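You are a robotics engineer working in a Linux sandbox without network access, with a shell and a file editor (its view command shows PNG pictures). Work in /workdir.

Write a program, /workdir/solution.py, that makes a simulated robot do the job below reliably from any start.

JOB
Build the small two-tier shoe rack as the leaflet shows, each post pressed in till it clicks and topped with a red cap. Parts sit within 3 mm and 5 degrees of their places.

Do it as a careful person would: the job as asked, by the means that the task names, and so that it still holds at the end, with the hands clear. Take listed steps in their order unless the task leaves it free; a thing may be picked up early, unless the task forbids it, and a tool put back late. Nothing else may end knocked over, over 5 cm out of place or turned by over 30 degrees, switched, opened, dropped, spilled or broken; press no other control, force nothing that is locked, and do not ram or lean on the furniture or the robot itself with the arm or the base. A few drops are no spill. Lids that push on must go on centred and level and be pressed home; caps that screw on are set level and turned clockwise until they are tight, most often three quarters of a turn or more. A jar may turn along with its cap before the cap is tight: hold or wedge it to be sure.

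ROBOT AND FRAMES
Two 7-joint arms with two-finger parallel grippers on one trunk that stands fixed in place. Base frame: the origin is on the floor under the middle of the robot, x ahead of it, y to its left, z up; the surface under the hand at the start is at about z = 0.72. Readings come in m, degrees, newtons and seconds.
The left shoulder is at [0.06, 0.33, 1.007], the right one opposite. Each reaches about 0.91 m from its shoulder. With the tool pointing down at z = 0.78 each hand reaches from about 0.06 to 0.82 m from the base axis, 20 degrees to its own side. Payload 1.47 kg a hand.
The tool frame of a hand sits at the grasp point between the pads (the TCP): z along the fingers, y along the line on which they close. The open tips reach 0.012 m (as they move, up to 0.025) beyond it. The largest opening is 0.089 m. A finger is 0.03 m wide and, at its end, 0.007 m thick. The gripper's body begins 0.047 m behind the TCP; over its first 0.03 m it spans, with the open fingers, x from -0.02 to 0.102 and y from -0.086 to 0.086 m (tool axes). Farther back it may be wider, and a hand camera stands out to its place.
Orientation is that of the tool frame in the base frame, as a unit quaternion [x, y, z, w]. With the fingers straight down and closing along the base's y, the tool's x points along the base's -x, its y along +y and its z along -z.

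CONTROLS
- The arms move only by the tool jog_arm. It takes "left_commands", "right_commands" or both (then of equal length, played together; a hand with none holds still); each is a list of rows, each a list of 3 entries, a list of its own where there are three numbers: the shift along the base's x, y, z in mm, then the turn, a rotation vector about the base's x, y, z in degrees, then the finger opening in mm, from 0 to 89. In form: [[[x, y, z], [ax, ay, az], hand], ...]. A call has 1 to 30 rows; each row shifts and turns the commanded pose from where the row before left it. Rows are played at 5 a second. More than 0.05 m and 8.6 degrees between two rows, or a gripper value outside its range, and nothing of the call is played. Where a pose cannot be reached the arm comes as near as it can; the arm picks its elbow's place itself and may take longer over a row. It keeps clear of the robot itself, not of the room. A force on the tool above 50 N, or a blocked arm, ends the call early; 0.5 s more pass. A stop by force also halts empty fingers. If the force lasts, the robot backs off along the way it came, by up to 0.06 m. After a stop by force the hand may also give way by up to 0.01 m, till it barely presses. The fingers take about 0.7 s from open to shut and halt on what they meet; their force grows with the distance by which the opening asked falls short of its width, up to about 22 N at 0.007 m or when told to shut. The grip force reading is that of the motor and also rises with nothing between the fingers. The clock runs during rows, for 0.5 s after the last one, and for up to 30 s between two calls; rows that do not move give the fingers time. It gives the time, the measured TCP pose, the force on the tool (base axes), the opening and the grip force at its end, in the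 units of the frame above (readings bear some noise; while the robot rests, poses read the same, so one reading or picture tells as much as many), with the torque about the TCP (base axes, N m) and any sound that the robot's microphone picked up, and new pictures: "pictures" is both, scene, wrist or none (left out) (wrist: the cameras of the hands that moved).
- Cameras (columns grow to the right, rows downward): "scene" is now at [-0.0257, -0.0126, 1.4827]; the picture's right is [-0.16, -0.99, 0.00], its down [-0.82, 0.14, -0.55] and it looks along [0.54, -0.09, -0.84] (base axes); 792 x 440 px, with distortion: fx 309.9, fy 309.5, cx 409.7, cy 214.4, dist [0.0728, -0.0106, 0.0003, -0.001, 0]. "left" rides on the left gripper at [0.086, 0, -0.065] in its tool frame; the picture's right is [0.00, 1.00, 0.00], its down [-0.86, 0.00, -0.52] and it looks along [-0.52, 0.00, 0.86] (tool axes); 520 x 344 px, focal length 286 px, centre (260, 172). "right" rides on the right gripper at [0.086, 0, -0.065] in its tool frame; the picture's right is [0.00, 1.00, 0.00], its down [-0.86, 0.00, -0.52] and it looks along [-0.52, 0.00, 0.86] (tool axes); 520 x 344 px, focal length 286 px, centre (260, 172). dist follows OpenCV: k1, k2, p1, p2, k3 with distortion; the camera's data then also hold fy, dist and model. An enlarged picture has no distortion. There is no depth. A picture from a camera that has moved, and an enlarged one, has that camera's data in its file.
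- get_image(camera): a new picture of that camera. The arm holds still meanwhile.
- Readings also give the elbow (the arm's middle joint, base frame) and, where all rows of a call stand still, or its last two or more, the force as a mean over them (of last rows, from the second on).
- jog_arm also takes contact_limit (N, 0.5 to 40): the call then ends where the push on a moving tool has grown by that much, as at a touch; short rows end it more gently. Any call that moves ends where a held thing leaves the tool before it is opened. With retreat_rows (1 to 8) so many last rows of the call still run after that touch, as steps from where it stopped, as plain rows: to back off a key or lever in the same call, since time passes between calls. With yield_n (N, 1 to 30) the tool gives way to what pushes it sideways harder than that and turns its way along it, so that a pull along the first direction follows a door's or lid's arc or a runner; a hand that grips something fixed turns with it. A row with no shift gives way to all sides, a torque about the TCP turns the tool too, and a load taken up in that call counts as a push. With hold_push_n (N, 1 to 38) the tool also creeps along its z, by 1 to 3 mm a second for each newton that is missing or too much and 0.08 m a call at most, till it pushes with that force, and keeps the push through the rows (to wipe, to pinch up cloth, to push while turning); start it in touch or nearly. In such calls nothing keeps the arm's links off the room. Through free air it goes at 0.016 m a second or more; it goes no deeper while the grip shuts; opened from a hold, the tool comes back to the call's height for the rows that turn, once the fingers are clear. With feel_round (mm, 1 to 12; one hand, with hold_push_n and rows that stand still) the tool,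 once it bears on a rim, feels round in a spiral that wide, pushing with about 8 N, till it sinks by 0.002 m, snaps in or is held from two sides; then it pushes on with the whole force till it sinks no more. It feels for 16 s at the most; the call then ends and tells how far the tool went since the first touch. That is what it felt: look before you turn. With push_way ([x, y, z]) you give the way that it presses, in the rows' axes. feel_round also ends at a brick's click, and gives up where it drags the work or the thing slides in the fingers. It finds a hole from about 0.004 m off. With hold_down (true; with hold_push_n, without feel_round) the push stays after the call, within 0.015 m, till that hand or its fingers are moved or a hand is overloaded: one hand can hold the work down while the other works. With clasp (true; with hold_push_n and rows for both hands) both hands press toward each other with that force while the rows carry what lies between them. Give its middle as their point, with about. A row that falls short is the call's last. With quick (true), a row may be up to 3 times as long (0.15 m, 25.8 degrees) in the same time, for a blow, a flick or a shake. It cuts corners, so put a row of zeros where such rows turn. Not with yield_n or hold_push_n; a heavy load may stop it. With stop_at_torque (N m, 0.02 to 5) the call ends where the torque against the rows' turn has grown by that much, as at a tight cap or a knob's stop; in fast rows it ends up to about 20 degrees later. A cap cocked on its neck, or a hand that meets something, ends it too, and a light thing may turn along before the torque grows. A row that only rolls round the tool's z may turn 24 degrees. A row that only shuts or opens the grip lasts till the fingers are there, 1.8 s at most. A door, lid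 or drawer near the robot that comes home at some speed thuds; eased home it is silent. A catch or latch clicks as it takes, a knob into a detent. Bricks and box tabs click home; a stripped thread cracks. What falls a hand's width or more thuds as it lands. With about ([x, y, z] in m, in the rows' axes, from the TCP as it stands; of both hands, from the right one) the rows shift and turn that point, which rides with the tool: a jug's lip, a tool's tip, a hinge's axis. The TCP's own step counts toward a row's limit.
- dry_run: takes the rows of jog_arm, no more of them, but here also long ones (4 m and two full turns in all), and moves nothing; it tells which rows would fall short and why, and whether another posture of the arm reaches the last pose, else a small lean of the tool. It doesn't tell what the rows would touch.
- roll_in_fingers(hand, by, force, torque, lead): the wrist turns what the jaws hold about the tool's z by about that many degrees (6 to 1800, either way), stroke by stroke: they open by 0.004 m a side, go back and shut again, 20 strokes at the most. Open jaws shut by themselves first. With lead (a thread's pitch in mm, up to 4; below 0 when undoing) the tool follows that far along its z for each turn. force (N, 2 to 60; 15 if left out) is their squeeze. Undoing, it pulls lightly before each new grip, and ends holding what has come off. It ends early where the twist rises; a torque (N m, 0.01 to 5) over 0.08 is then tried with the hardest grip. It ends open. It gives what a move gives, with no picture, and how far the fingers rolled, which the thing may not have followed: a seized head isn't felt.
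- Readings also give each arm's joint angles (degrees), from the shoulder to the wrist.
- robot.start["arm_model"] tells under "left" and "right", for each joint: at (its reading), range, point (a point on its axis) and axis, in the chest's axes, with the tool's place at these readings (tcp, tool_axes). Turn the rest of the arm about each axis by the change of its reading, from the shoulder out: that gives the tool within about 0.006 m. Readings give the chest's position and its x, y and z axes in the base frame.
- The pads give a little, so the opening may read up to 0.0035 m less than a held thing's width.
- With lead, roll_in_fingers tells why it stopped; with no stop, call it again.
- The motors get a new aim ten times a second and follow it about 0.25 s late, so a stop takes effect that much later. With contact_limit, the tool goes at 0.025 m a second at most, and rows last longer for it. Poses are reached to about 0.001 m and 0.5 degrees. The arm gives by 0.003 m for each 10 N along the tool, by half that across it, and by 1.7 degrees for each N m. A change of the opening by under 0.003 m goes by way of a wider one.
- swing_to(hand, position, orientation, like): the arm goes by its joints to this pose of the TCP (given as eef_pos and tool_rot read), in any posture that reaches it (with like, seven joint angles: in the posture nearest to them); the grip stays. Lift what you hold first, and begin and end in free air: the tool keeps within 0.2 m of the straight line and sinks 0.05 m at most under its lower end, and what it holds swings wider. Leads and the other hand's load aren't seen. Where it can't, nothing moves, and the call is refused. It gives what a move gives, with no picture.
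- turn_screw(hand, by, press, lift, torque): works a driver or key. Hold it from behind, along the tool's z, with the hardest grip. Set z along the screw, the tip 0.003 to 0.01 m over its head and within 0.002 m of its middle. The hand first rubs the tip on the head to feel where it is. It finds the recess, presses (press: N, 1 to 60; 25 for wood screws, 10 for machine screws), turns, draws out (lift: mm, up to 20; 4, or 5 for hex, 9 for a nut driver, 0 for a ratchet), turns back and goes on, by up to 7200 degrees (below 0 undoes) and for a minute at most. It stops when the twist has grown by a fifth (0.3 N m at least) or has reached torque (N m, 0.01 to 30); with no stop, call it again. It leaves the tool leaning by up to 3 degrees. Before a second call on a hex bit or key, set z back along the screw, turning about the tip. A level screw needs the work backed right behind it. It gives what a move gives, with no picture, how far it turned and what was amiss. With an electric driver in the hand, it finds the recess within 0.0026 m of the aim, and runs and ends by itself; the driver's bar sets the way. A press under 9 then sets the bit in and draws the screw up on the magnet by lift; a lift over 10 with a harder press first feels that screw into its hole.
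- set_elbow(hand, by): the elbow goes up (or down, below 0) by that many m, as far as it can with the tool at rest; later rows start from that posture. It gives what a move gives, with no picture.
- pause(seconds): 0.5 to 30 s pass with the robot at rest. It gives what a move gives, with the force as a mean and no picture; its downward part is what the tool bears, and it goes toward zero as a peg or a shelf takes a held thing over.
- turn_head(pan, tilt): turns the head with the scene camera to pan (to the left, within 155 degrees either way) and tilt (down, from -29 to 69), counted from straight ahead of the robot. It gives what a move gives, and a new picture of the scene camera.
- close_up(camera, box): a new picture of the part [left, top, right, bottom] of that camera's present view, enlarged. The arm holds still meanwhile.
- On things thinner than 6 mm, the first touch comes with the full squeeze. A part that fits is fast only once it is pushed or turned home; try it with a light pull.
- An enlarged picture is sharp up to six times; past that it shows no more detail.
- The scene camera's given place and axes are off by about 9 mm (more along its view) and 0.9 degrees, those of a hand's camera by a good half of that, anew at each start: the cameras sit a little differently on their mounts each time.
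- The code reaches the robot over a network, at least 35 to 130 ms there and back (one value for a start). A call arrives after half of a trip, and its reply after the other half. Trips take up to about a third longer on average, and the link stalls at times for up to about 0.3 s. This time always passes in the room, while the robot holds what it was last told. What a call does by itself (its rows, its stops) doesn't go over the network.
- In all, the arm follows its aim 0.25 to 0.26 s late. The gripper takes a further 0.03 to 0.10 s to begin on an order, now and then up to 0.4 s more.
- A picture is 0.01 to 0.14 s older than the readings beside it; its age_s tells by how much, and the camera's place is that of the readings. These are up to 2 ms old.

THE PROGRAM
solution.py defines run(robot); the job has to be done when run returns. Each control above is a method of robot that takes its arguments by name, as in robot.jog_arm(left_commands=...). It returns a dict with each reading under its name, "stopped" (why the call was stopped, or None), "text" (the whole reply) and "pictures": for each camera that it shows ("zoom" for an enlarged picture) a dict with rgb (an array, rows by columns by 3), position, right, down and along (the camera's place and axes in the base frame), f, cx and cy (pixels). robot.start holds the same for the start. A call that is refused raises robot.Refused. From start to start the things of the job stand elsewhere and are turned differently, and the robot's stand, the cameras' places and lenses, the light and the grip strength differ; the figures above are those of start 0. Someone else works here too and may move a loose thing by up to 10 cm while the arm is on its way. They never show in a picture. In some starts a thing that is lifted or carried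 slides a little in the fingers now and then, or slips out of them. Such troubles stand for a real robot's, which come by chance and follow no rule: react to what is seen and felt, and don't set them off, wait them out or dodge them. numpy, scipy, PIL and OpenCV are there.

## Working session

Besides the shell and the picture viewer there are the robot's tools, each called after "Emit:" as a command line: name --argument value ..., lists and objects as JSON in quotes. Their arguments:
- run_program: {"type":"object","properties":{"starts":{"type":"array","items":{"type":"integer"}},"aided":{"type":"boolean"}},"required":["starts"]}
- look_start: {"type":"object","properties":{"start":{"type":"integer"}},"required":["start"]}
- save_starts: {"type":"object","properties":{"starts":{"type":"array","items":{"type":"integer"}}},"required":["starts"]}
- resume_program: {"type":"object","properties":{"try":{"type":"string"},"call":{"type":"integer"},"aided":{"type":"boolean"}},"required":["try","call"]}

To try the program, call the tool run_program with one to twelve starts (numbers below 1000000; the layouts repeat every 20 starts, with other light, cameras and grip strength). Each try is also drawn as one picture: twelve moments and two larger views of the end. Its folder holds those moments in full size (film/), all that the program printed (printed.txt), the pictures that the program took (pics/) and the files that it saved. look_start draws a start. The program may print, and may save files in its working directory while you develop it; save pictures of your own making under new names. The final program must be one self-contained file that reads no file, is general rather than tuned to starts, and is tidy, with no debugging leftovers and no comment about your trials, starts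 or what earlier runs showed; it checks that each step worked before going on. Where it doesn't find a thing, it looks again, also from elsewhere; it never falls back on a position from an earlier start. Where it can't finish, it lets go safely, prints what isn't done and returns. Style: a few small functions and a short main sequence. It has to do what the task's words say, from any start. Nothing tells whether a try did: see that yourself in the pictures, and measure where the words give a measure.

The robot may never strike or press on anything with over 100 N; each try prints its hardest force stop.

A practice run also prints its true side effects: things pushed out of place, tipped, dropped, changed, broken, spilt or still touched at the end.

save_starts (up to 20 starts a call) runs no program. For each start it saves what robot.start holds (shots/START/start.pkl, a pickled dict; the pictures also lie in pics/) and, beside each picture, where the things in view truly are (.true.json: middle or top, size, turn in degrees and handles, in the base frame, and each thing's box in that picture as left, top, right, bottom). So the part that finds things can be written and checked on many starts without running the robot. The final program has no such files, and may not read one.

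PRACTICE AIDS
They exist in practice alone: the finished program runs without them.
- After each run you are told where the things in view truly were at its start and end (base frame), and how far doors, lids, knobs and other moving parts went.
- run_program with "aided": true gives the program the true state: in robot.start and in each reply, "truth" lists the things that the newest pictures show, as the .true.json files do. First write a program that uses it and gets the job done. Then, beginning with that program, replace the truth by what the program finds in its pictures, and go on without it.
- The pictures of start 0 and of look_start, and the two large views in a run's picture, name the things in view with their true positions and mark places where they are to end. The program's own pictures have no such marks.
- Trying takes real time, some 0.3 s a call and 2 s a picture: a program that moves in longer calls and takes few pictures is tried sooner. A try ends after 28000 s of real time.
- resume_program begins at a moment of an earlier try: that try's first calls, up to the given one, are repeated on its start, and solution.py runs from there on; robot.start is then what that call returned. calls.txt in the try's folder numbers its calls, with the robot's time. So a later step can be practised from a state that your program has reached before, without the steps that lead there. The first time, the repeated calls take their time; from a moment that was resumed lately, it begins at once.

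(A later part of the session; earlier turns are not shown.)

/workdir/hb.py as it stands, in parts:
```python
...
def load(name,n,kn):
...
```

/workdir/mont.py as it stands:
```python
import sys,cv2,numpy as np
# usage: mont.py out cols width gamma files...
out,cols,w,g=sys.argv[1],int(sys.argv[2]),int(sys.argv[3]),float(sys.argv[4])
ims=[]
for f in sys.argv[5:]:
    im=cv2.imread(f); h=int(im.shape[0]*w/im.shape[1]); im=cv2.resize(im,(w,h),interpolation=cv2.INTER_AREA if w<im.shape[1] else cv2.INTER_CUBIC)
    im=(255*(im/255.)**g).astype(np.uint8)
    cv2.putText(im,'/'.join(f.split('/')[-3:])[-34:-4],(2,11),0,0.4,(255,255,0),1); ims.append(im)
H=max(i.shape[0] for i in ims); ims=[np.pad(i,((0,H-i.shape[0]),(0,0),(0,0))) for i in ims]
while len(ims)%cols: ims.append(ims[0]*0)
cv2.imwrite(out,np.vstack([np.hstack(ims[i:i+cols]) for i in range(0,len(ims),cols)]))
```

Emit:
run_program --starts '[72,73,74,75,76,77,78,79,80,81,87,89]' --aided true

```text
start 72: the program ran to its end; ended at 844 s after 583 calls; force stops 0; side effects: none; picture: runs/038_start72/film.png
truly, at the start (base frame, m): notched rail middle [0.41, -0.19, 0.742], turned -90.0 degrees; notched rail middle [0.41, -0.255, 0.742], turned 90.0 degrees; steel rod middle [0.39, 0.236, 0.747], turned 0.0 degrees; steel rod middle [0.39, 0.286, 0.747], turned 0.0 degrees; steel rod middle [0.39, 0.336, 0.747], turned 0.0 degrees; steel rod middle [0.39, 0.386, 0.747], turned 0.0 degrees; red end cap middle [0.242, -0.125, 0.742], turned 27.0 degrees; red end cap middle [0.237, 0.025, 0.742], turned -14.0 degrees; red end cap middle [0.227, -0.209, 0.742], turned 111.0 degrees; red end cap middle [0.224, -0.022, 0.742], turned -10.0 degrees; round post middle [0.29, -0.325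, 0.813], turned -90.0 degrees; round post middle [0.36, -0.325, 0.813], turned -90.0 degrees; round post middle [0.43, -0.325, 0.813], turned -90.0 degrees; round post middle [0.5, -0.325, 0.813], turned -90.0 degrees; lower tier middle [0.42, 0.02, 0.752], turned -90.0 degrees; leaflet middle [0.697, -0.031, 0.853], turned -97.0 degrees
truly, at the end (base frame, m): notched rail middle [0.422, 0.161, 0.894], turned -90.0 degrees; notched rail middle [0.42, -0.119, 0.894], turned 90.0 degrees; steel rod middle [0.355, 0.021, 0.898], turned -90.0 degrees; steel rod middle [0.487, 0.02, 0.898], turned -90.0 degrees; steel rod middle [0.443, 0.02, 0.898], turned -90.0 degrees; steel rod middle [0.399, 0.02, 0.897], turned -90.0 degrees; red end cap middle [0.316, -0.119, 0.917], turned 147.0 degrees; red end cap middle [0.526, 0.16, 0.917], turned 61.0 degrees; red end cap middle [0.526, -0.119, 0.917], turned -147.0 degrees; red end cap middle [0.316, 0.161, 0.917], turned 84.0 degrees; round post middle [0.316, 0.161, 0.838], turned 15.0 degrees; round post middle [0.315, -0.119, 0.838], turned -90.0 degrees; round post middle [0.526, 0.16, 0.838], turned -45.0 degrees; round post middle [0.525, -0.12, 0.838], turned -96.0 degrees; yellow duster middle [0.535, -0.548, 0.74], its own corners [[0.58, -0.452, 0.73], [0.55, -0.538, 0.72], [0.507, -0.64, 0.729], [0.526, -0.658, 0.747]], 19% lying open
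Trying again: a rail has slipped out.
Trying again: a cap has slipped out.
Trying again: a cap has slipped out.
The shoe rack is built.

start 73: the program ran to its end; ended at 704 s after 300 calls; force stops 0; side effects: none; picture: runs/038_start73/film.png
truly, at the start (base frame, m): notched rail middle [0.61, -0.19, 0.742], turned -90.0 degrees; notched rail middle [0.543, -0.395, 0.742], turned -76.0 degrees; steel rod middle [0.59, 0.236, 0.747], turned 0.0 degrees; steel rod middle [0.59, 0.286, 0.747], turned 0.0 degrees; steel rod middle [0.59, 0.336, 0.747], turned 0.0 degrees; steel rod middle [0.59, 0.386, 0.747], turned 0.0 degrees; red end cap middle [0.473, 0.062, 0.742], turned -132.0 degrees; red end cap middle [0.429, -0.179, 0.742], turned -115.0 degrees; red end cap middle [0.436, 0.015, 0.742], turned -27.0 degrees; red end cap middle [0.445, -0.086, 0.742], turned 46.0 degrees; round post middle [0.49, -0.325, 0.813], turned -90.0 degrees; round post middle [0.56, -0.325, 0.813], turned -90.0 degrees; round post middle [0.63, -0.325, 0.813], turned -90.0 degrees; round post middle [0.7, -0.325, 0.813], turned -90.0 degrees; lower tier middle [0.62, 0.02, 0.752], turned -90.0 degrees; shoe rack work board middle [0.59, 0.02, 0.734], turned -90.0 degrees
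truly, at the end (base frame, m): notched rail middle [0.61, -0.19, 0.742], turned -90.0 degrees; notched rail middle [0.62, 0.111, 0.759], turned 94.0 degrees; steel rod middle [0.59, 0.237, 0.747], turned 0.0 degrees; steel rod middle [0.59, 0.287, 0.747], turned 0.0 degrees; steel rod middle [0.59, 0.337, 0.747], turned 0.0 degrees; steel rod middle [0.59, 0.387, 0.747], turned 0.0 degrees; red end cap middle [0.473, 0.062, 0.742], turned -132.0 degrees; red end cap middle [0.429, -0.179, 0.742], turned -115.0 degrees; red end cap middle [0.436, 0.015, 0.742], turned -27.0 degrees; red end cap middle [0.445, -0.086, 0.742], turned 46.0 degrees; round post middle [0.725, 0.16, 0.838], turned -45.0 degrees; round post middle [0.515, 0.16, 0.838], turned -45.0 degrees; round post middle [0.515, -0.12, 0.838], turned -15.0 degrees; round post middle [0.725, -0.12, 0.838], turned -75.0 degrees
Trying again: a rail has slipped out.
Trying again: a rail lies where the fingers cannot take it.
Trying again: the fingers got no hold on a rail.
Trying again: a rail lies where the fingers cannot take it.
Trying again: a rail lies where the fingers cannot take it.
Trying again: the fingers got no hold on a rail.
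Trying again: a rail lies where the fingers cannot take it.
Stopped: a rail is not where it was.
Not fitted: 2 rail(s), 4 rod(s), 4 cap(s)

start 74: the program ran to its end; ended at 1002 s after 611 calls; force stops 0; side effects: none; picture: runs/038_start74/film.png
truly, at the start (base frame, m): notched rail middle [0.51, -0.19, 0.742], turned -90.0 degrees; notched rail middle [0.629, -0.248, 0.742], turned 95.0 degrees; steel rod middle [0.49, 0.236, 0.747], turned 0.0 degrees; steel rod middle [0.49, 0.286, 0.747], turned 0.0 degrees; steel rod middle [0.49, 0.336, 0.747], turned 0.0 degrees; steel rod middle [0.49, 0.386, 0.747], turned 0.0 degrees; red end cap middle [0.61, 0.198, 0.742], turned 179.0 degrees; red end cap middle [0.328, 0.058, 0.742], turned 144.0 degrees; red end cap middle [0.329, -0.256, 0.742], turned -90.0 degrees; red end cap middle [0.355, 0.177, 0.742], turned 61.0 degrees; round post middle [0.39, -0.325, 0.813], turned -90.0 degrees; round post middle [0.46, -0.325, 0.813], turned -90.0 degrees; round post middle [0.53, -0.325, 0.813], turned -90.0 degrees; round post middle [0.6, -0.325, 0.813], turned -90.0 degrees; lower tier middle [0.52, 0.02, 0.752], turned -90.0 degrees; shoe rack work board middle [0.49, 0.02, 0.734], turned -90.0 degrees
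truly, at the end (base frame, m): notched rail middle [0.521, 0.16, 0.894], turned -90.0 degrees; notched rail middle [0.52, -0.12, 0.894], turned 90.0 degrees; steel rod middle [0.454, 0.02, 0.897], turned -90.0 degrees; steel rod middle [0.586, 0.02, 0.898], turned -90.0 degrees; steel rod middle [0.542, 0.021, 0.898], turned -90.0 degrees; steel rod middle [0.499, 0.02, 0.898], turned -90.0 degrees; red end cap middle [0.414, -0.12, 0.917], turned 74.0 degrees; red end cap middle [0.625, 0.16, 0.917], turned -171.0 degrees; red end cap middle [0.625, -0.12, 0.917], turned 38.0 degrees; red end cap middle [0.416, 0.16, 0.917], turned -150.0 degrees; round post middle [0.625, 0.16, 0.838], turned -45.0 degrees; round post middle [0.415, 0.16, 0.838], turned -15.0 degrees; round post middle [0.415, -0.12, 0.838], turned -105.0 degrees; round post middle [0.625, -0.12, 0.838], turned -90.0 degrees
Trying again: a rail has slipped out.
Trying again: a cap has slipped out.
Trying again: a cap has slipped out.
Trying again: a cap lies where the fingers cannot take it.
The shoe rack is built.

start 75: the program ran to its end; ended at 859 s after 371 calls; force stops 0; side effects: none; picture: runs/038_start75/film.png
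truly, at the start (base frame, m): notched rail middle [0.46, -0.09, 0.742], turned -90.0 degrees; notched rail middle [0.46, -0.155, 0.742], turned 90.0 degrees; steel rod middle [0.44, 0.336, 0.747], turned 0.0 degrees; steel rod middle [0.44, 0.386, 0.747], turned 0.0 degrees; steel rod middle [0.44, 0.436, 0.747], turned 0.0 degrees; steel rod middle [0.44, 0.486, 0.747], turned 0.0 degrees; red end cap middle [0.288, 0.295, 0.742], turned -60.0 degrees; red end cap middle [0.282, 0.2, 0.742], turned 0.0 degrees; red end cap middle [0.346, 0.303, 0.742], turned -95.0 degrees; red end cap middle [0.28, -0.155, 0.742], turned -102.0 degrees; round post middle [0.34, -0.225, 0.813], turned -90.0 degrees; round post middle [0.41, -0.225, 0.813], turned -90.0 degrees; round post middle [0.48, -0.225, 0.813], turned -90.0 degrees; round post middle [0.55, -0.225, 0.813], turned -90.0 degrees; lower tier middle [0.47, 0.12, 0.752], turned -90.0 degrees; shoe rack work board middle [0.44, 0.12, 0.734], turned -90.0 degrees
truly, at the end (base frame, m): notched rail middle [0.47, 0.26, 0.894], turned -90.0 degrees; notched rail middle [0.468, 0.053, 0.758], turned -180.0 degrees; steel rod middle [0.44, 0.336, 0.747], turned 0.0 degrees; steel rod middle [0.44, 0.386, 0.747], turned 0.0 degrees; steel rod middle [0.44, 0.436, 0.747], turned 0.0 degrees; steel rod middle [0.44, 0.486, 0.747], turned 0.0 degrees; red end cap middle [0.288, 0.295, 0.742], turned -60.0 degrees; red end cap middle [0.282, 0.2, 0.742], turned 0.0 degrees; red end cap middle [0.346, 0.303, 0.742], turned -95.0 degrees; red end cap middle [0.28, -0.155, 0.742], turned -102.0 degrees; round post middle [0.364, 0.26, 0.838], turned -92.0 degrees; round post middle [0.574, 0.261, 0.838], turned -15.0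 degrees; round post middle [0.365, -0.02, 0.838], turned -44.0 degrees; round post middle [0.575, -0.019, 0.838], turned -29.0 degrees
Trying again: a rail has moved.
Trying again: a rail has slipped out.
Trying again: a rail shows no notches.
Trying again: a rail is not where it was.
Trying again: a rail is not where it was.
Trying again: a rail is not where it was.
Trying again: a rail is not where it was.
Trying again: a rail is not where it was.
Trying again: a rail is not where it was.
Stopped: a rail shows no notches.
Not fitted: 1 rail(s), 4 rod(s), 4 cap(s)

start 76: the program ran to its end; ended at 1112 s after 671 calls; force stops 0; side effects: none; picture: runs/038_start76/film.png
truly, at the start (base frame, m): notched rail middle [0.51, -0.14, 0.742], turned -90.0 degrees; notched rail middle [0.51, -0.205, 0.742], turned 90.0 degrees; steel rod middle [0.49, 0.286, 0.747], turned 0.0 degrees; steel rod middle [0.49, 0.336, 0.747], turned 0.0 degrees; steel rod middle [0.49, 0.386, 0.747], turned 0.0 degrees; steel rod middle [0.49, 0.436, 0.747], turned 0.0 degrees; red end cap middle [0.353, 0.149, 0.742], turned -176.0 degrees; red end cap middle [0.356, 0.008, 0.742], turned 105.0 degrees; red end cap middle [0.335, 0.053, 0.742], turned 54.0 degrees; red end cap middle [0.36, -0.176, 0.742], turned 131.0 degrees; round post middle [0.39, -0.275, 0.813], turned -90.0 degrees; round post middle [0.46, -0.275, 0.813], turned -90.0 degrees; round post middle [0.53, -0.275, 0.813], turned -90.0 degrees; round post middle [0.6, -0.275, 0.813], turned -90.0 degrees; lower tier middle [0.52, 0.07, 0.752], turned -90.0 degrees; shoe rack work board middle [0.49, 0.07, 0.734], turned -90.0 degrees
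truly, at the end (base frame, m): notched rail middle [0.521, -0.071, 0.894], turned 90.0 degrees; notched rail middle [0.519, 0.209, 0.894], turned -90.0 degrees; steel rod middle [0.454, 0.068, 0.897], turned -89.0 degrees; steel rod middle [0.586, 0.069, 0.898], turned -90.0 degrees; steel rod middle [0.542, 0.069, 0.897], turned -89.0 degrees; steel rod middle [0.498, 0.068, 0.897], turned -90.0 degrees; red end cap middle [0.416, -0.072, 0.917], turned 84.0 degrees; red end cap middle [0.414, 0.208, 0.917], turned 125.0 degrees; red end cap middle [0.625, 0.21, 0.917], turned 100.0 degrees; red end cap middle [0.626, -0.07, 0.917], turned 102.0 degrees; round post middle [0.624, 0.21, 0.838], turned -44.0 degrees; round post middle [0.414, 0.209, 0.838], turned -59.0 degrees; round post middle [0.416, -0.071, 0.838], turned -84.0 degrees; round post middle [0.626, -0.07, 0.838], turned -89.0 degrees
Trying again: a rail has moved.
Trying again: a rail has slipped out.
Trying again: the fingers got no hold on a rail.
Trying again: a rod has slipped out.
Trying again: a cap has slipped out.
Trying again: a cap has slipped out.
Trying again: a cap has slipped out.
The shoe rack is built.

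start 77: the program ran to its end; ended at 598 s after 308 calls; force stops 0; side effects: none; picture: runs/038_start77/film.png
truly, at the start (base frame, m): notched rail middle [0.51, -0.19, 0.742], turned -90.0 degrees; notched rail middle [0.633, -0.259, 0.742], turned 83.0 degrees; steel rod middle [0.49, 0.236, 0.747], turned 0.0 degrees; steel rod middle [0.49, 0.286, 0.747], turned 0.0 degrees; steel rod middle [0.49, 0.336, 0.747], turned 0.0 degrees; steel rod middle [0.49, 0.386, 0.747], turned 0.0 degrees; red end cap middle [0.363, -0.134, 0.742], turned 41.0 degrees; red end cap middle [0.356, -0.039, 0.742], turned 145.0 degrees; red end cap middle [0.369, 0.098, 0.742], turned 15.0 degrees; red end cap middle [0.336, -0.223, 0.742], turned -79.0 degrees; round post middle [0.39, -0.325, 0.813], turned -90.0 degrees; round post middle [0.46, -0.325, 0.813], turned -90.0 degrees; round post middle [0.53, -0.325, 0.813], turned -90.0 degrees; round post middle [0.6, -0.325, 0.813], turned -90.0 degrees; yellow duster middle [0.635, -0.548, 0.74], its own corners [[0.68, -0.452, 0.73], [0.65, -0.538, 0.72], [0.607, -0.64, 0.729], [0.625, -0.658, 0.747]], 19% lying open; lower tier middle [0.52, 0.02, 0.752], turned -90.0 degrees
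truly, at the end (base frame, m): notched rail middle [0.522, 0.16, 0.894], turned -90.0 degrees; notched rail middle [0.55, -0.21, 0.742], turned -62.0 degrees; steel rod middle [0.49, 0.236, 0.747], turned 0.0 degrees; steel rod middle [0.49, 0.286, 0.747], turned 0.0 degrees; steel rod middle [0.49, 0.336, 0.747], turned 0.0 degrees; steel rod middle [0.49, 0.386, 0.747], turned 0.0 degrees; red end cap middle [0.363, -0.134, 0.742], turned 40.0 degrees; red end cap middle [0.356, -0.039, 0.742], turned 145.0 degrees; red end cap middle [0.369, 0.098, 0.742], turned 15.0 degrees; red end cap middle [0.336, -0.223, 0.742], turned -79.0 degrees; round post middle [0.626, 0.16, 0.838], turned -46.0 degrees; round post middle [0.417, 0.161, 0.838], turned -15.0 degrees; round post middle [0.415, -0.119, 0.838], turned -30.0 degrees; round post middle [0.625, -0.12, 0.838], turned -105.0 degrees
Trying again: a rail has slipped out.
Trying again: a rail shows no notches.
Trying again: a rail shows no notches.
Trying again: a rail is not where it was.
Trying again: a rail is not where it was.
Trying again: a rail is not where it was.
Trying again: a rail is not where it was.
Stopped: a rail shows no notches.
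Not fitted: 1 rail(s), 4 rod(s), 4 cap(s)

start 78: the program ran to its end; ended at 989 s after 607 calls; force stops 0; side effects: none; picture: runs/038_start78/film.png
truly, at the start (base frame, m): notched rail middle [0.51, -0.19, 0.742], turned -90.0 degrees; notched rail middle [0.667, -0.278, 0.741], turned -85.0 degrees; steel rod middle [0.49, 0.236, 0.747], turned 0.0 degrees; steel rod middle [0.49, 0.286, 0.747], turned 0.0 degrees; steel rod middle [0.49, 0.336, 0.747], turned 0.0 degrees; steel rod middle [0.49, 0.386, 0.747], turned 0.0 degrees; red end cap middle [0.519, 0.201, 0.742], turned 99.0 degrees; red end cap middle [0.338, 0.203, 0.742], turned -83.0 degrees; red end cap middle [0.342, -0.327, 0.742], turned 62.0 degrees; red end cap middle [0.351, -0.038, 0.742], turned -77.0 degrees; round post middle [0.39, -0.325, 0.813], turned -90.0 degrees; round post middle [0.46, -0.325, 0.813], turned -90.0 degrees; round post middle [0.53, -0.325, 0.813], turned -90.0 degrees; round post middle [0.6, -0.325, 0.813], turned -90.0 degrees; lower tier middle [0.52, 0.02, 0.752], turned -90.0 degrees; shoe rack work board middle [0.49, 0.02, 0.734], turned -90.0 degrees
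truly, at the end (base frame, m): notched rail middle [0.519, 0.161, 0.894], turned -90.0 degrees; notched rail middle [0.521, -0.119, 0.894], turned 90.0 degrees; steel rod middle [0.454, 0.021, 0.897], turned -90.0 degrees; steel rod middle [0.586, 0.021, 0.898], turned -90.0 degrees; steel rod middle [0.542, 0.02, 0.897], turned -90.0 degrees; steel rod middle [0.498, 0.02, 0.897], turned -90.0 degrees; red end cap middle [0.416, -0.12, 0.917], turned 120.0 degrees; red end cap middle [0.414, 0.16, 0.917], turned 104.0 degrees; red end cap middle [0.626, -0.118, 0.917], turned 47.0 degrees; red end cap middle [0.624, 0.161, 0.917], turned 13.0 degrees; round post middle [0.624, 0.162, 0.838], turned -44.0 degrees; round post middle [0.414, 0.16, 0.838], turned -75.0 degrees; round post middle [0.416, -0.12, 0.838], turned -104.0 degrees; round post middle [0.626, -0.119, 0.838], turned -105.0 degrees
Trying again: a rail has slipped out.
Trying again: a cap has slipped out.
Trying again: a cap has slipped out.
The shoe rack is built.

start 79: the program ran to its end; ended at 877 s after 602 calls; force stops 0; side effects: none; picture: runs/038_start79/film.png
truly, at the start (base frame, m): notched rail middle [0.461, -0.199, 0.742], turned 93.0 degrees; notched rail middle [0.399, -0.333, 0.742], turned -85.0 degrees; steel rod middle [0.44, 0.286, 0.747], turned 0.0 degrees; steel rod middle [0.44, 0.336, 0.747], turned 0.0 degrees; steel rod middle [0.44, 0.386, 0.747], turned 0.0 degrees; steel rod middle [0.44, 0.436, 0.747], turned 0.0 degrees; red end cap middle [0.274, 0.19, 0.742], turned -7.0 degrees; red end cap middle [0.301, 0.09, 0.742], turned -166.0 degrees; red end cap middle [0.281, -0.06, 0.742], turned 10.0 degrees; red end cap middle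 [0.294, -0.19, 0.742], turned -169.0 degrees; round post middle [0.34, -0.275, 0.813], turned -90.0 degrees; round post middle [0.41, -0.275, 0.813], turned -90.0 degrees; round post middle [0.48, -0.275, 0.813], turned -90.0 degrees; round post middle [0.55, -0.275, 0.813], turned -90.0 degrees; lower tier middle [0.47, 0.07, 0.752], turned -90.0 degrees; shoe rack work board middle [0.44, 0.07, 0.734], turned -90.0 degrees
truly, at the end (base frame, m): notched rail middle [0.471, 0.21, 0.894], turned -90.0 degrees; notched rail middle [0.469, -0.07, 0.894], turned 90.0 degrees; steel rod middle [0.404, 0.07, 0.898], turned -90.0 degrees; steel rod middle [0.535, 0.069, 0.897], turned -90.0 degrees; steel rod middle [0.492, 0.07, 0.898], turned -90.0 degrees; steel rod middle [0.448, 0.07, 0.898], turned -90.0 degrees; red end cap middle [0.366, 0.211, 0.917], turned -48.0 degrees; red end cap middle [0.576, 0.209, 0.917], turned -107.0 degrees; red end cap middle [0.363, -0.069, 0.917], turned -37.0 degrees; red end cap middle [0.574, -0.071, 0.917], turned -172.0 degrees; round post middle [0.576, 0.209, 0.838], turned -46.0 degrees; round post middle [0.366, 0.211, 0.838], turned -91.0 degrees; round post middle [0.364, -0.069, 0.838], turned -106.0 degrees; round post middle [0.574, -0.071, 0.838], turned -31.0 degrees
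Trying again: a rail has moved.
Trying again: a cap has slipped out.
Trying again: a cap has slipped out.
The shoe rack is built.

start 80: the program ran to its end; ended at 996 s after 628 calls; force stops 0; side effects: none; picture: runs/038_start80/film.png
truly, at the start (base frame, m): notched rail middle [0.382, -0.469, 0.742], turned 85.0 degrees; notched rail middle [0.514, -0.332, 0.742], turned 92.0 degrees; steel rod middle [0.44, 0.186, 0.747], turned 0.0 degrees; steel rod middle [0.44, 0.236, 0.747], turned 0.0 degrees; steel rod middle [0.44, 0.286, 0.747], turned 0.0 degrees; steel rod middle [0.44, 0.336, 0.747], turned 0.0 degrees; red end cap middle [0.275, -0.033, 0.742], turned -86.0 degrees; red end cap middle [0.304, 0.107, 0.742], turned -153.0 degrees; red end cap middle [0.314, -0.11, 0.742], turned -21.0 degrees; red end cap middle [0.298, -0.249, 0.742], turned -161.0 degrees; round post middle [0.34, -0.375, 0.813], turned -90.0 degrees; round post middle [0.41, -0.375, 0.813], turned -90.0 degrees; round post middle [0.48, -0.375, 0.813], turned -90.0 degrees; round post middle [0.55, -0.375, 0.813], turned -90.0 degrees; lower tier middle [0.47, -0.03, 0.752], turned -90.0 degrees; shoe rack work board middle [0.44, -0.03, 0.734], turned -90.0 degrees
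truly, at the end (base frame, m): notched rail middle [0.47, 0.112, 0.894], turned -90.0 degrees; notched rail middle [0.471, -0.168, 0.894], turned 90.0 degrees; steel rod middle [0.405, -0.029, 0.897], turned -90.0 degrees; steel rod middle [0.536, -0.029, 0.898], turned -90.0 degrees; steel rod middle [0.492, -0.028, 0.898], turned -90.0 degrees; steel rod middle [0.448, -0.028, 0.898], turned -90.0 degrees; red end cap middle [0.575, 0.112, 0.917], turned -26.0 degrees; red end cap middle [0.366, -0.169, 0.917], turned -18.0 degrees; red end cap middle [0.365, 0.112, 0.917], turned -106.0 degrees; red end cap middle [0.576, -0.168, 0.917], turned -72.0 degrees; round post middle [0.365, 0.112, 0.838], turned -60.0 degrees; round post middle [0.366, -0.168, 0.838], turned -105.0 degrees; round post middle [0.575, 0.112, 0.838], turned 30.0 degrees; round post middle [0.576, -0.168, 0.838], turned -120.0 degrees
Trying again: a rail shows no notches.
Trying again: a rail has slipped out.
Trying again: a cap has slipped out.
Trying again: a cap has moved.
Trying again: a cap has slipped out.
The shoe rack is built.

start 81: the program ran to its end; ended at 918 s after 625 calls; force stops 0; side effects: none; picture: runs/038_start81/film.png
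truly, at the start (base frame, m): notched rail middle [0.396, -0.093, 0.742], turned 81.0 degrees; notched rail middle [0.46, -0.155, 0.742], turned 90.0 degrees; steel rod middle [0.44, 0.336, 0.747], turned 0.0 degrees; steel rod middle [0.44, 0.386, 0.747], turned 0.0 degrees; steel rod middle [0.44, 0.436, 0.747], turned 0.0 degrees; steel rod middle [0.44, 0.486, 0.747], turned 0.0 degrees; red end cap middle [0.292, 0.244, 0.742], turned 38.0 degrees; red end cap middle [0.29, 0.303, 0.742], turned -3.0 degrees; red end cap middle [0.291, 0.101, 0.742], turned 103.0 degrees; red end cap middle [0.387, -0.278, 0.742], turned 56.0 degrees; round post middle [0.34, -0.225, 0.813], turned -90.0 degrees; round post middle [0.41, -0.225, 0.813], turned -90.0 degrees; round post middle [0.48, -0.225, 0.813], turned -90.0 degrees; round post middle [0.55, -0.225, 0.813], turned -90.0 degrees; lower tier middle [0.47, 0.12, 0.752], turned -90.0 degrees; shoe rack work board middle [0.44, 0.12, 0.734], turned -90.0 degrees
truly, at the end (base frame, m): notched rail middle [0.472, 0.261, 0.894], turned -90.0 degrees; notched rail middle [0.47, -0.019, 0.894], turned 90.0 degrees; steel rod middle [0.405, 0.122, 0.897], turned -90.0 degrees; steel rod middle [0.536, 0.121, 0.897], turned -90.0 degrees; steel rod middle [0.492, 0.12, 0.897], turned -90.0 degrees; steel rod middle [0.448, 0.122, 0.897], turned -90.0 degrees; red end cap middle [0.575, -0.02, 0.917], turned 177.0 degrees; red end cap middle [0.365, -0.019, 0.917], turned 74.0 degrees; red end cap middle [0.577, 0.26, 0.917], turned 147.0 degrees; red end cap middle [0.366, 0.262, 0.917], turned -49.0 degrees; round post middle [0.366, 0.261, 0.838], turned -1.0 degrees; round post middle [0.576, 0.26, 0.838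], turned -76.0 degrees; round post middle [0.365, -0.019, 0.838], turned -90.0 degrees
Trying again: a rail has slipped out.
Trying again: a cap has slipped out.
Trying again: a cap has slipped out.
The shoe rack is built.

start 87: the program ran to its end; ended at 936 s after 610 calls; force stops 0; side effects: none; picture: runs/038_start87/film.png
truly, at the start (base frame, m): notched rail middle [0.41, -0.14, 0.742], turned -90.0 degrees; notched rail middle [0.469, -0.227, 0.742], turned 89.0 degrees; steel rod middle [0.39, 0.286, 0.747], turned 0.0 degrees; steel rod middle [0.39, 0.336, 0.747], turned 0.0 degrees; steel rod middle [0.39, 0.386, 0.747], turned 0.0 degrees; steel rod middle [0.39, 0.436, 0.747], turned 0.0 degrees; red end cap middle [0.232, -0.147, 0.742], turned 178.0 degrees; red end cap middle [0.241, 0.211, 0.742], turned -179.0 degrees; red end cap middle [0.29, -0.228, 0.742], turned 38.0 degrees; red end cap middle [0.266, 0.032, 0.742], turned -69.0 degrees; round post middle [0.29, -0.275, 0.813], turned -90.0 degrees; round post middle [0.36, -0.275, 0.813], turned -90.0 degrees; round post middle [0.43, -0.275, 0.813], turned -90.0 degrees; round post middle [0.5, -0.275, 0.813], turned -90.0 degrees; lower tier middle [0.42, 0.07, 0.752], turned -90.0 degrees; shoe rack work board middle [0.39, 0.07, 0.734], turned -90.0 degrees
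truly, at the end (base frame, m): notched rail middle [0.42, 0.21, 0.894], turned -90.0 degrees; notched rail middle [0.42, -0.07, 0.894], turned 90.0 degrees; steel rod middle [0.354, 0.071, 0.898], turned -90.0 degrees; steel rod middle [0.486, 0.07, 0.898], turned -90.0 degrees; steel rod middle [0.442, 0.07, 0.898], turned -90.0 degrees; steel rod middle [0.398, 0.07, 0.898], turned -90.0 degrees; red end cap middle [0.525, -0.069, 0.917], turned 22.0 degrees; red end cap middle [0.315, -0.07, 0.917], turned -74.0 degrees; red end cap middle [0.314, 0.21, 0.917], turned -67.0 degrees; red end cap middle [0.525, 0.211, 0.917], turned 36.0 degrees; round post middle [0.314, 0.21, 0.838], turned -105.0 degrees; round post middle [0.524, 0.211, 0.838], turned -30.0 degrees; round post middle [0.315, -0.07, 0.838], turned -90.0 degrees; round post middle [0.525, -0.07, 0.838], turned -105.0 degrees; yellow duster middle [0.535, -0.498, 0.74], its own corners [[0.58, -0.402, 0.73], [0.55, -0.488, 0.72], [0.507, -0.59, 0.729], [0.526, -0.608, 0.747]], 19% lying open
Trying again: a rail has slipped out.
Trying again: a cap has slipped out.
Trying again: a cap has slipped out.
The shoe rack is built.

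start 89: the program ran to its end; ended at 963 s after 609 calls; force stops 0; side effects: none; picture: runs/038_start89/film.png
truly, at the start (base frame, m): notched rail middle [0.736, -0.228, 0.742], turned 92.0 degrees; notched rail middle [0.733, -0.28, 0.742], turned 87.0 degrees; steel rod middle [0.59, 0.236, 0.747], turned 0.0 degrees; steel rod middle [0.59, 0.286, 0.747], turned 0.0 degrees; steel rod middle [0.59, 0.336, 0.747], turned 0.0 degrees; steel rod middle [0.59, 0.386, 0.747], turned 0.0 degrees; red end cap middle [0.445, -0.153, 0.742], turned -52.0 degrees; red end cap middle [0.459, -0.066, 0.742], turned 162.0 degrees; red end cap middle [0.453, 0.099, 0.742], turned 89.0 degrees; red end cap middle [0.436, 0.197, 0.742], turned 155.0 degrees; round post middle [0.49, -0.325, 0.813], turned -90.0 degrees; round post middle [0.56, -0.325, 0.813], turned -90.0 degrees; round post middle [0.63, -0.325, 0.813], turned -90.0 degrees; round post middle [0.7, -0.325, 0.813], turned -90.0 degrees; lower tier middle [0.62, 0.02, 0.752], turned -90.0 degrees; shoe rack work board middle [0.59, 0.02, 0.734], turned -90.0 degrees
truly, at the end (base frame, m): notched rail middle [0.62, -0.12, 0.894], turned 90.0 degrees; notched rail middle [0.621, 0.16, 0.894], turned -90.0 degrees; steel rod middle [0.555, 0.02, 0.898], turned -90.0 degrees; steel rod middle [0.687, 0.021, 0.898], turned -90.0 degrees; steel rod middle [0.643, 0.021, 0.898], turned -90.0 degrees; steel rod middle [0.598, 0.02, 0.897], turned -90.0 degrees; red end cap middle [0.726, -0.12, 0.917], turned -133.0 degrees; red end cap middle [0.516, -0.12, 0.917], turned -4.0 degrees; red end cap middle [0.516, 0.16, 0.917], turned -101.0 degrees; red end cap middle [0.725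, 0.16, 0.917], turned 139.0 degrees; round post middle [0.725, 0.16, 0.838], turned -45.0 degrees; round post middle [0.515, 0.16, 0.838], turned -120.0 degrees; round post middle [0.516, -0.12, 0.838], turned -30.0 degrees; round post middle [0.726, -0.12, 0.838], turned -75.0 degrees
Trying again: a rail has slipped out.
Trying again: a cap has slipped out.
Trying again: a cap has slipped out.
The shoe rack is built.
```

```bash
cd /workdir; for s in 73 75 77; do ./lg.sh 038_start$s 175 400 42 | grep -v 'follow\|short'; done
```

```text
== runs/038_start73
181 286 PICK rail 0 right 2.38 [543,-395,742] az-166.6 el-0 yaw193 tilt24 look 0.92 err[-0.1,0.0,0.5] y-76
192 301 picked last 0.94 0.026
193 306 ! jog_arm heard: thud
194 307 DROP rail 3 1.0 [-4.1,138.8,246.1]
195 308 SETBACK a rail has slipped out
205 329 FELT rail False 910.8
207 333 survey scene +rail[622,100]4 missing [0,0,0,0]
207 333 true [-0.3,82.0,27.3]y95t139
212 353 DRAG rail [621,104,751] az4.1 el0 r176 False
212 353 SETBACK a rail lies where the fingers cannot take it
212 353 [621,104,751] az4.1 el0 r176 look 0.75 err[1.2,2.0,-7.9] y95 t139
216 369 survey scene +rail[622,100]4 missing [0,0,0,0]
217 369 survey scene +rail[616,99]4 -rail[622,100]4 missing [0,0,0,0]
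222 403 PICK rail 0 left 4.71 [618,113,738] az4.2 el0 yaw4 tilt-0 look 0.72 err[-2.3,11.2,-20.8] y95 t139
230 420 touch 789.9 4
233 424 DRAG rail [618,113,738] az4.2 el0 False
233 424 SETBACK the fingers got no hold on a rail
237 432 survey scene +rail[622,102]3 missing [0,0,0,0]
238 432 survey scene +rail[616,101]4 -rail[622,102]3 missing [0,0,0,0]
243 468 DRAG rail [622,105,750] az-176.3 el-0 r-175 False
243 468 SETBACK a rail lies where the fingers cannot take it
243 468 [622,105,750] az-176.3 el-0 r-175 look 0.78 err[1.8,1.5,-8.8] y94 t137
247 484 survey scene +rail[610,100]4 missing [0,0,0,0]
248 484 survey scene +rail[616,101]4 -rail[610,100]4 missing [0,0,0,0]
253 522 DRAG rail [621,105,750] az-176.3 el-0 r-176 False
253 522 SETBACK a rail lies where the fingers cannot take it
253 522 [621,105,750] az-176.3 el-0 r-176 look 0.80 err[1.0,1.3,-8.6] y94 t137
257 531 survey scene +rail[622,102]3 missing [0,0,0,0]
258 531 survey scene +rail[616,101]4 -rail[621,102]3 missing [0,0,0,0]
263 564 PICK rail 0 right 5.87 [620,105,755] az3.7 el0 r-82 yaw184 tilt12 via [543,-260,759] az-0.2 el-0 r-42 look 0.78 err[0.2,1.0,-4.4] y94 t137
273 592 touch 787.2 4
277 599 DRAG rail [620,105,755] az3.7 el0 r-82 False
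277 599 SETBACK the fingers got no hold on a rail
281 604 survey scene +rail[616,108]3 missing [0,0,0,0]
282 604 survey scene +rail[621,109]3 -rail[616,108]3 missing [0,0,0,0]
287 638 DRAG rail [620,108,753] az-176.6 el-0 r176 False
287 638 SETBACK a rail lies where the fingers cannot take it
287 638 [620,108,753] az-176.6 el-0 r176 look 0.65 err[0.1,-2.8,-5.6] y94 t140
292 657 survey scene +rail[634,111]3 missing [0,0,0,0]
== runs/038_start75
180 284 PICK rail 0 left 0.85 [460,-90,741] az-179.6 el0 yaw180 tilt-0 look 0.95 err[0.1,0.1,-0.6] y-90
188 294 SETBACK a rail has moved
191 299 survey scene +rail[393,-82]-180 -rail[456,-85]-176 missing [0,0,0,0]
197 313 PICK rail 0 left 1.33 [460,-154,741] az0.5 el0 yaw0 tilt-0 look 0.98 err[0.5,0.7,-0.6] y90
208 329 picked last 0.93 0.0261
209 333 ! jog_arm heard: thud
210 334 DROP rail 3 0.5 [-5.0,-67.6,238.9]
211 335 SETBACK a rail has slipped out
220 354 FELT rail False 908.9
222 356 survey scene +rail[208,75]93 missing [0,0,0,0]
222 356 true [-7.1,-70.8,34.4]y-179t1
223 356 survey scene -rail[208,75]93 missing [0,1,0,0]
235 407 survey left +rail[194,294]90 missing [0,0,0,0]
239 420 PICK rail 0 left 2.00 [392,-81,741] az-179.8 el-0 yaw180 tilt-12 look 0.91 err[0.5,0.9,-0.8] y-90
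248 434 picked last 0.82 0.0261
252 437 held 0.97 0.90 slid [-0.6,-0.3,0.3] -0.4 err[-0.7,0.1,-0.8] y-89 yaw181 tilt-12
263 452 set True [0.7,-0.3,-0.5] F[-2.4,0.3,6.2] conf 0.93 err[-0.5,0.3,-0.4] y-90 rack [0.5,0.3]
267 458 SETBACK a rail shows no notches
267 458 [194,294,765] az90.2 el1 r101 look 0.45 err[-276.2,33.6,-129.4] y-90
283 511 survey left +rail[473,136]-92 missing [0,0,0,0]
287 522 SETBACK a rail is not where it was
287 522 [473,136,733] az-91.6 el-0 r-90 look 0.07 err[4.9,82.8,-25.3] y-180 t8
298 565 survey right +rail[226,-32]90 missing [0,0,0,0]
303 576 SETBACK a rail is not where it was
303 576 [226,-32,741] az90.0 el-0 look 0.01 err[-241.9,-84.7,-16.9] y-180 t8
319 636 survey left +rail[425,74]91 missing [0,0,0,0]
324 658 SETBACK a rail is not where it was
324 658 [425,74,730] az90.7 el0 r180 look 0.08 err[-43.3,21.0,-27.9] y-180 t8
332 699 survey right +rail[230,-343]91 missing [0,0,0,0]
336 711 SETBACK a rail is not where it was
336 711 [230,-343,741] az90.7 el-0 look 0.00 err[-238.0,-395.6,-16.9] y-180 t8
342 745 survey right +rail[191,-336]90 missing [0,0,0,0]
346 755 SETBACK a rail is not where it was
346 755 [191,-336,755] az89.8 el1 r98 look 0.01 err[-276.8,-388.5,-3.1] y-180 t8
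356 798 survey right +rail[197,-293]91 missing [0,0,0,0]
360 807 SETBACK a rail is not where it was
360 807 [197,-293,764] az90.8 el-1 r100 look 0.26 err[-270.7,-346.2,6.4] y-180 t8
366 843 survey right +rail[191,-336]90 missing [0,0,0,0]
370 851 SETBACK a rail shows no notches
370 851 [191,-336,755] az89.8 el1 r98 look 0.26 err[-276.5,-389.1,-3.1] y-180 t8
371 859 END real 1336 cpu 330
== runs/038_start77
175 276 set True [-0.2,0.6,1.0] F[-4.0,-2.7,10.9] conf 0.96 err[0.1,0.1,-0.9] rack [0.7,0.5]
183 290 PICK rail 0 right 1.65 [510,-189,741] az-179.9 el-0 yaw180 tilt12 look 0.96 err[0.1,0.7,-0.6] y-90
194 306 picked last 0.92 0.0259
198 309 held 0.90 0.91 slid [0.1,-0.1,0.9] 0.1 err[0.6,0.4,-1.3] y-90 yaw180 tilt12
212 328 set True [0.6,-0.1,-1.0] F[-1.8,-2.2,5.4] conf 0.94 err[-0.8,0.6,-0.4] y-90 rack [0.6,0.5]
216 334 PICK rail 1 right 0.68 [633,-259,741] az-7.0 el-0 yaw173 tilt-0 look 0.91 err[-0.3,0.1,-0.8] y83
227 350 picked last 0.84 0.0259
229 354 DROP rail 3 1.0 [-5.2,-140.8,235.7]
230 355 SETBACK a rail has slipped out
240 373 FELT rail False 912.7
242 377 survey scene +rail[550,-210]28 missing [0,0,0,0]
242 377 true [29.4,-230.7,11.4]y-62t180
247 388 SETBACK a rail shows no notches
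247 388 [550,-210,741] az27.8 el-0 look 0.76 err[0.1,0.1,-0.6] y-62 t180
251 395 survey scene +rail[550,-210]28 missing [0,0,0,0]
256 406 SETBACK a rail shows no notches
256 406 [550,-210,741] az27.8 el-0 look 0.93 err[0.1,0.0,-0.6] y-62 t180
260 412 survey scene +rail[260,30]90 missing [0,0,0,0]
261 412 survey scene +rail[595,-180]24 -rail[260,30]90 missing [0,0,0,0]
266 441 SETBACK a rail is not where it was
266 441 [595,-180,751] az24.1 el-7 look 0.29 err[44.6,30.0,8.6] y-62 t180
270 452 survey scene +rail[260,30]90 missing [0,0,0,0]
271 452 survey scene +rail[594,-173]28 -rail[260,30]90 missing [0,0,0,0]
277 484 SETBACK a rail is not where it was
277 484 [594,-173,762] az28.2 el0 look 0.03 err[44.3,37.4,20.1] y-62 t180
281 495 survey scene +rail[260,30]90 missing [0,0,0,0]
282 495 survey scene +rail[617,-182]28 -rail[260,30]90 missing [0,0,0,0]
286 515 SETBACK a rail is not where it was
286 515 [617,-182,730] az28.3 el0 look 0.06 err[67.0,28.2,-11.6] y-62 t180
290 526 survey scene +rail[260,30]90 missing [0,0,0,0]
291 526 survey scene +rail[614,-183]28 -rail[260,30]90 missing [0,0,0,0]
```

```bash
cd /workdir; cat > t41.py <<'F'
import glob,pickle,numpy as np
for f in sorted(glob.glob('runs/*/calls.pkl')):
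    try: C=pickle.load(open(f,'rb'))
    except Exception: continue
    t0=None
    for i,c in enumerate(C):
        s=c[3]
        if not s: continue
        if not s.get('load'): t0=c[2].get('time',t0); continue
        if 'left the tool' in str(c[2].get('stopped')):
            side=s['load'][2] if len(s['load'])>2 else 'left'
            rows=c[1].get(side+'_commands') or [[0,0,0]]
            if any(r[2]>5 for r in rows): continue
            print(f[5:-10],i,s['load'][0],'dt',round(c[2]['time']-t0,1),np.round(1000*(np.array(c[2][side+'_eef_pos'])-s['rack'][:3,3])).tolist(),'moved',np.round(1000*np.linalg.norm((np.array(c[2][side+'_eef_pos'])-s['load'][3][:3,3])[:2])) if len(s['load'])>3 else '')
F
python3 t41.py; grep -l 'slipped' runs/0{17,2[0-9],31,32,37}*/printed.txt 2>/dev/null | wc -l; grep -h 'slipped' runs/0{17,2[0-9],31,32,37}*/printed.txt 2>/dev/null| sort | uniq -c; python3 mont.py m.jpg 4 420 1 runs/038_start77/dbg_{247,256}_look*.jpg runs/038_start73/dbg_{212,243}_look*.jpg runs/038_start75/dbg_22{2,3}_survey0.jpg runs/038_start75/dbg_287_look*.jpg
```

```text
010_start1 450 rail dt 57.4 [-156.0, -232.0, 96.0] moved 
011_start5 241 rail dt 4.0 [-270.0, 599.0, 319.0] moved 
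016_start12 215 rail dt 5.1 [-4.0, -194.0, 238.0] moved 82.0
021_start40 192 post dt 8.0 [-59.0, -209.0, 217.0] moved 147.0
021_start57 381 rod dt 5.8 [-29.0, 186.0, 240.0] moved 180.0
022_start57 381 rod dt 5.8 [-29.0, 186.0, 240.0] moved 180.0
023_start68 313 rail dt 2.7 [-16.0, -204.0, 71.0] moved 1.0
023_start69 269 rail dt 3.8 [113.0, -296.0, 211.0] moved 1.0
023_start69 322 rail dt 6.2 [-23.0, -140.0, 240.0] moved 209.0
024_start76 229 rail dt 5.1 [-6.0, -221.0, 240.0] moved 55.0
025_start98 245 rail dt 3.8 [-96.0, -241.0, 207.0] moved 1.0
031_start113 468 cap dt 3.7 [-194.0, -198.0, 245.0] moved 5.0
033_start115 225 rail dt 3.9 [-8.0, -275.0, 215.0] moved 1.0
034_start64 191 rail dt 2.9 [-9.0, -274.0, 114.0] moved 1.0
034_start66 273 rail dt 44.8 [23.0, 14.0, 226.0] moved 459.0
034_start70 248 rail dt 3.7 [-8.0, -212.0, 209.0] moved 2.0
036_start1 188 rail dt 4.0 [-32.0, -220.0, 239.0] moved 44.0
038_start76 392 rod dt 5.6 [-27.0, 195.0, 241.0] moved 172.0
038_start76 543 cap dt 2.1 [-164.0, -62.0, 53.0] moved 1.0
2
      2 Trying again: a cap has slipped out.
```

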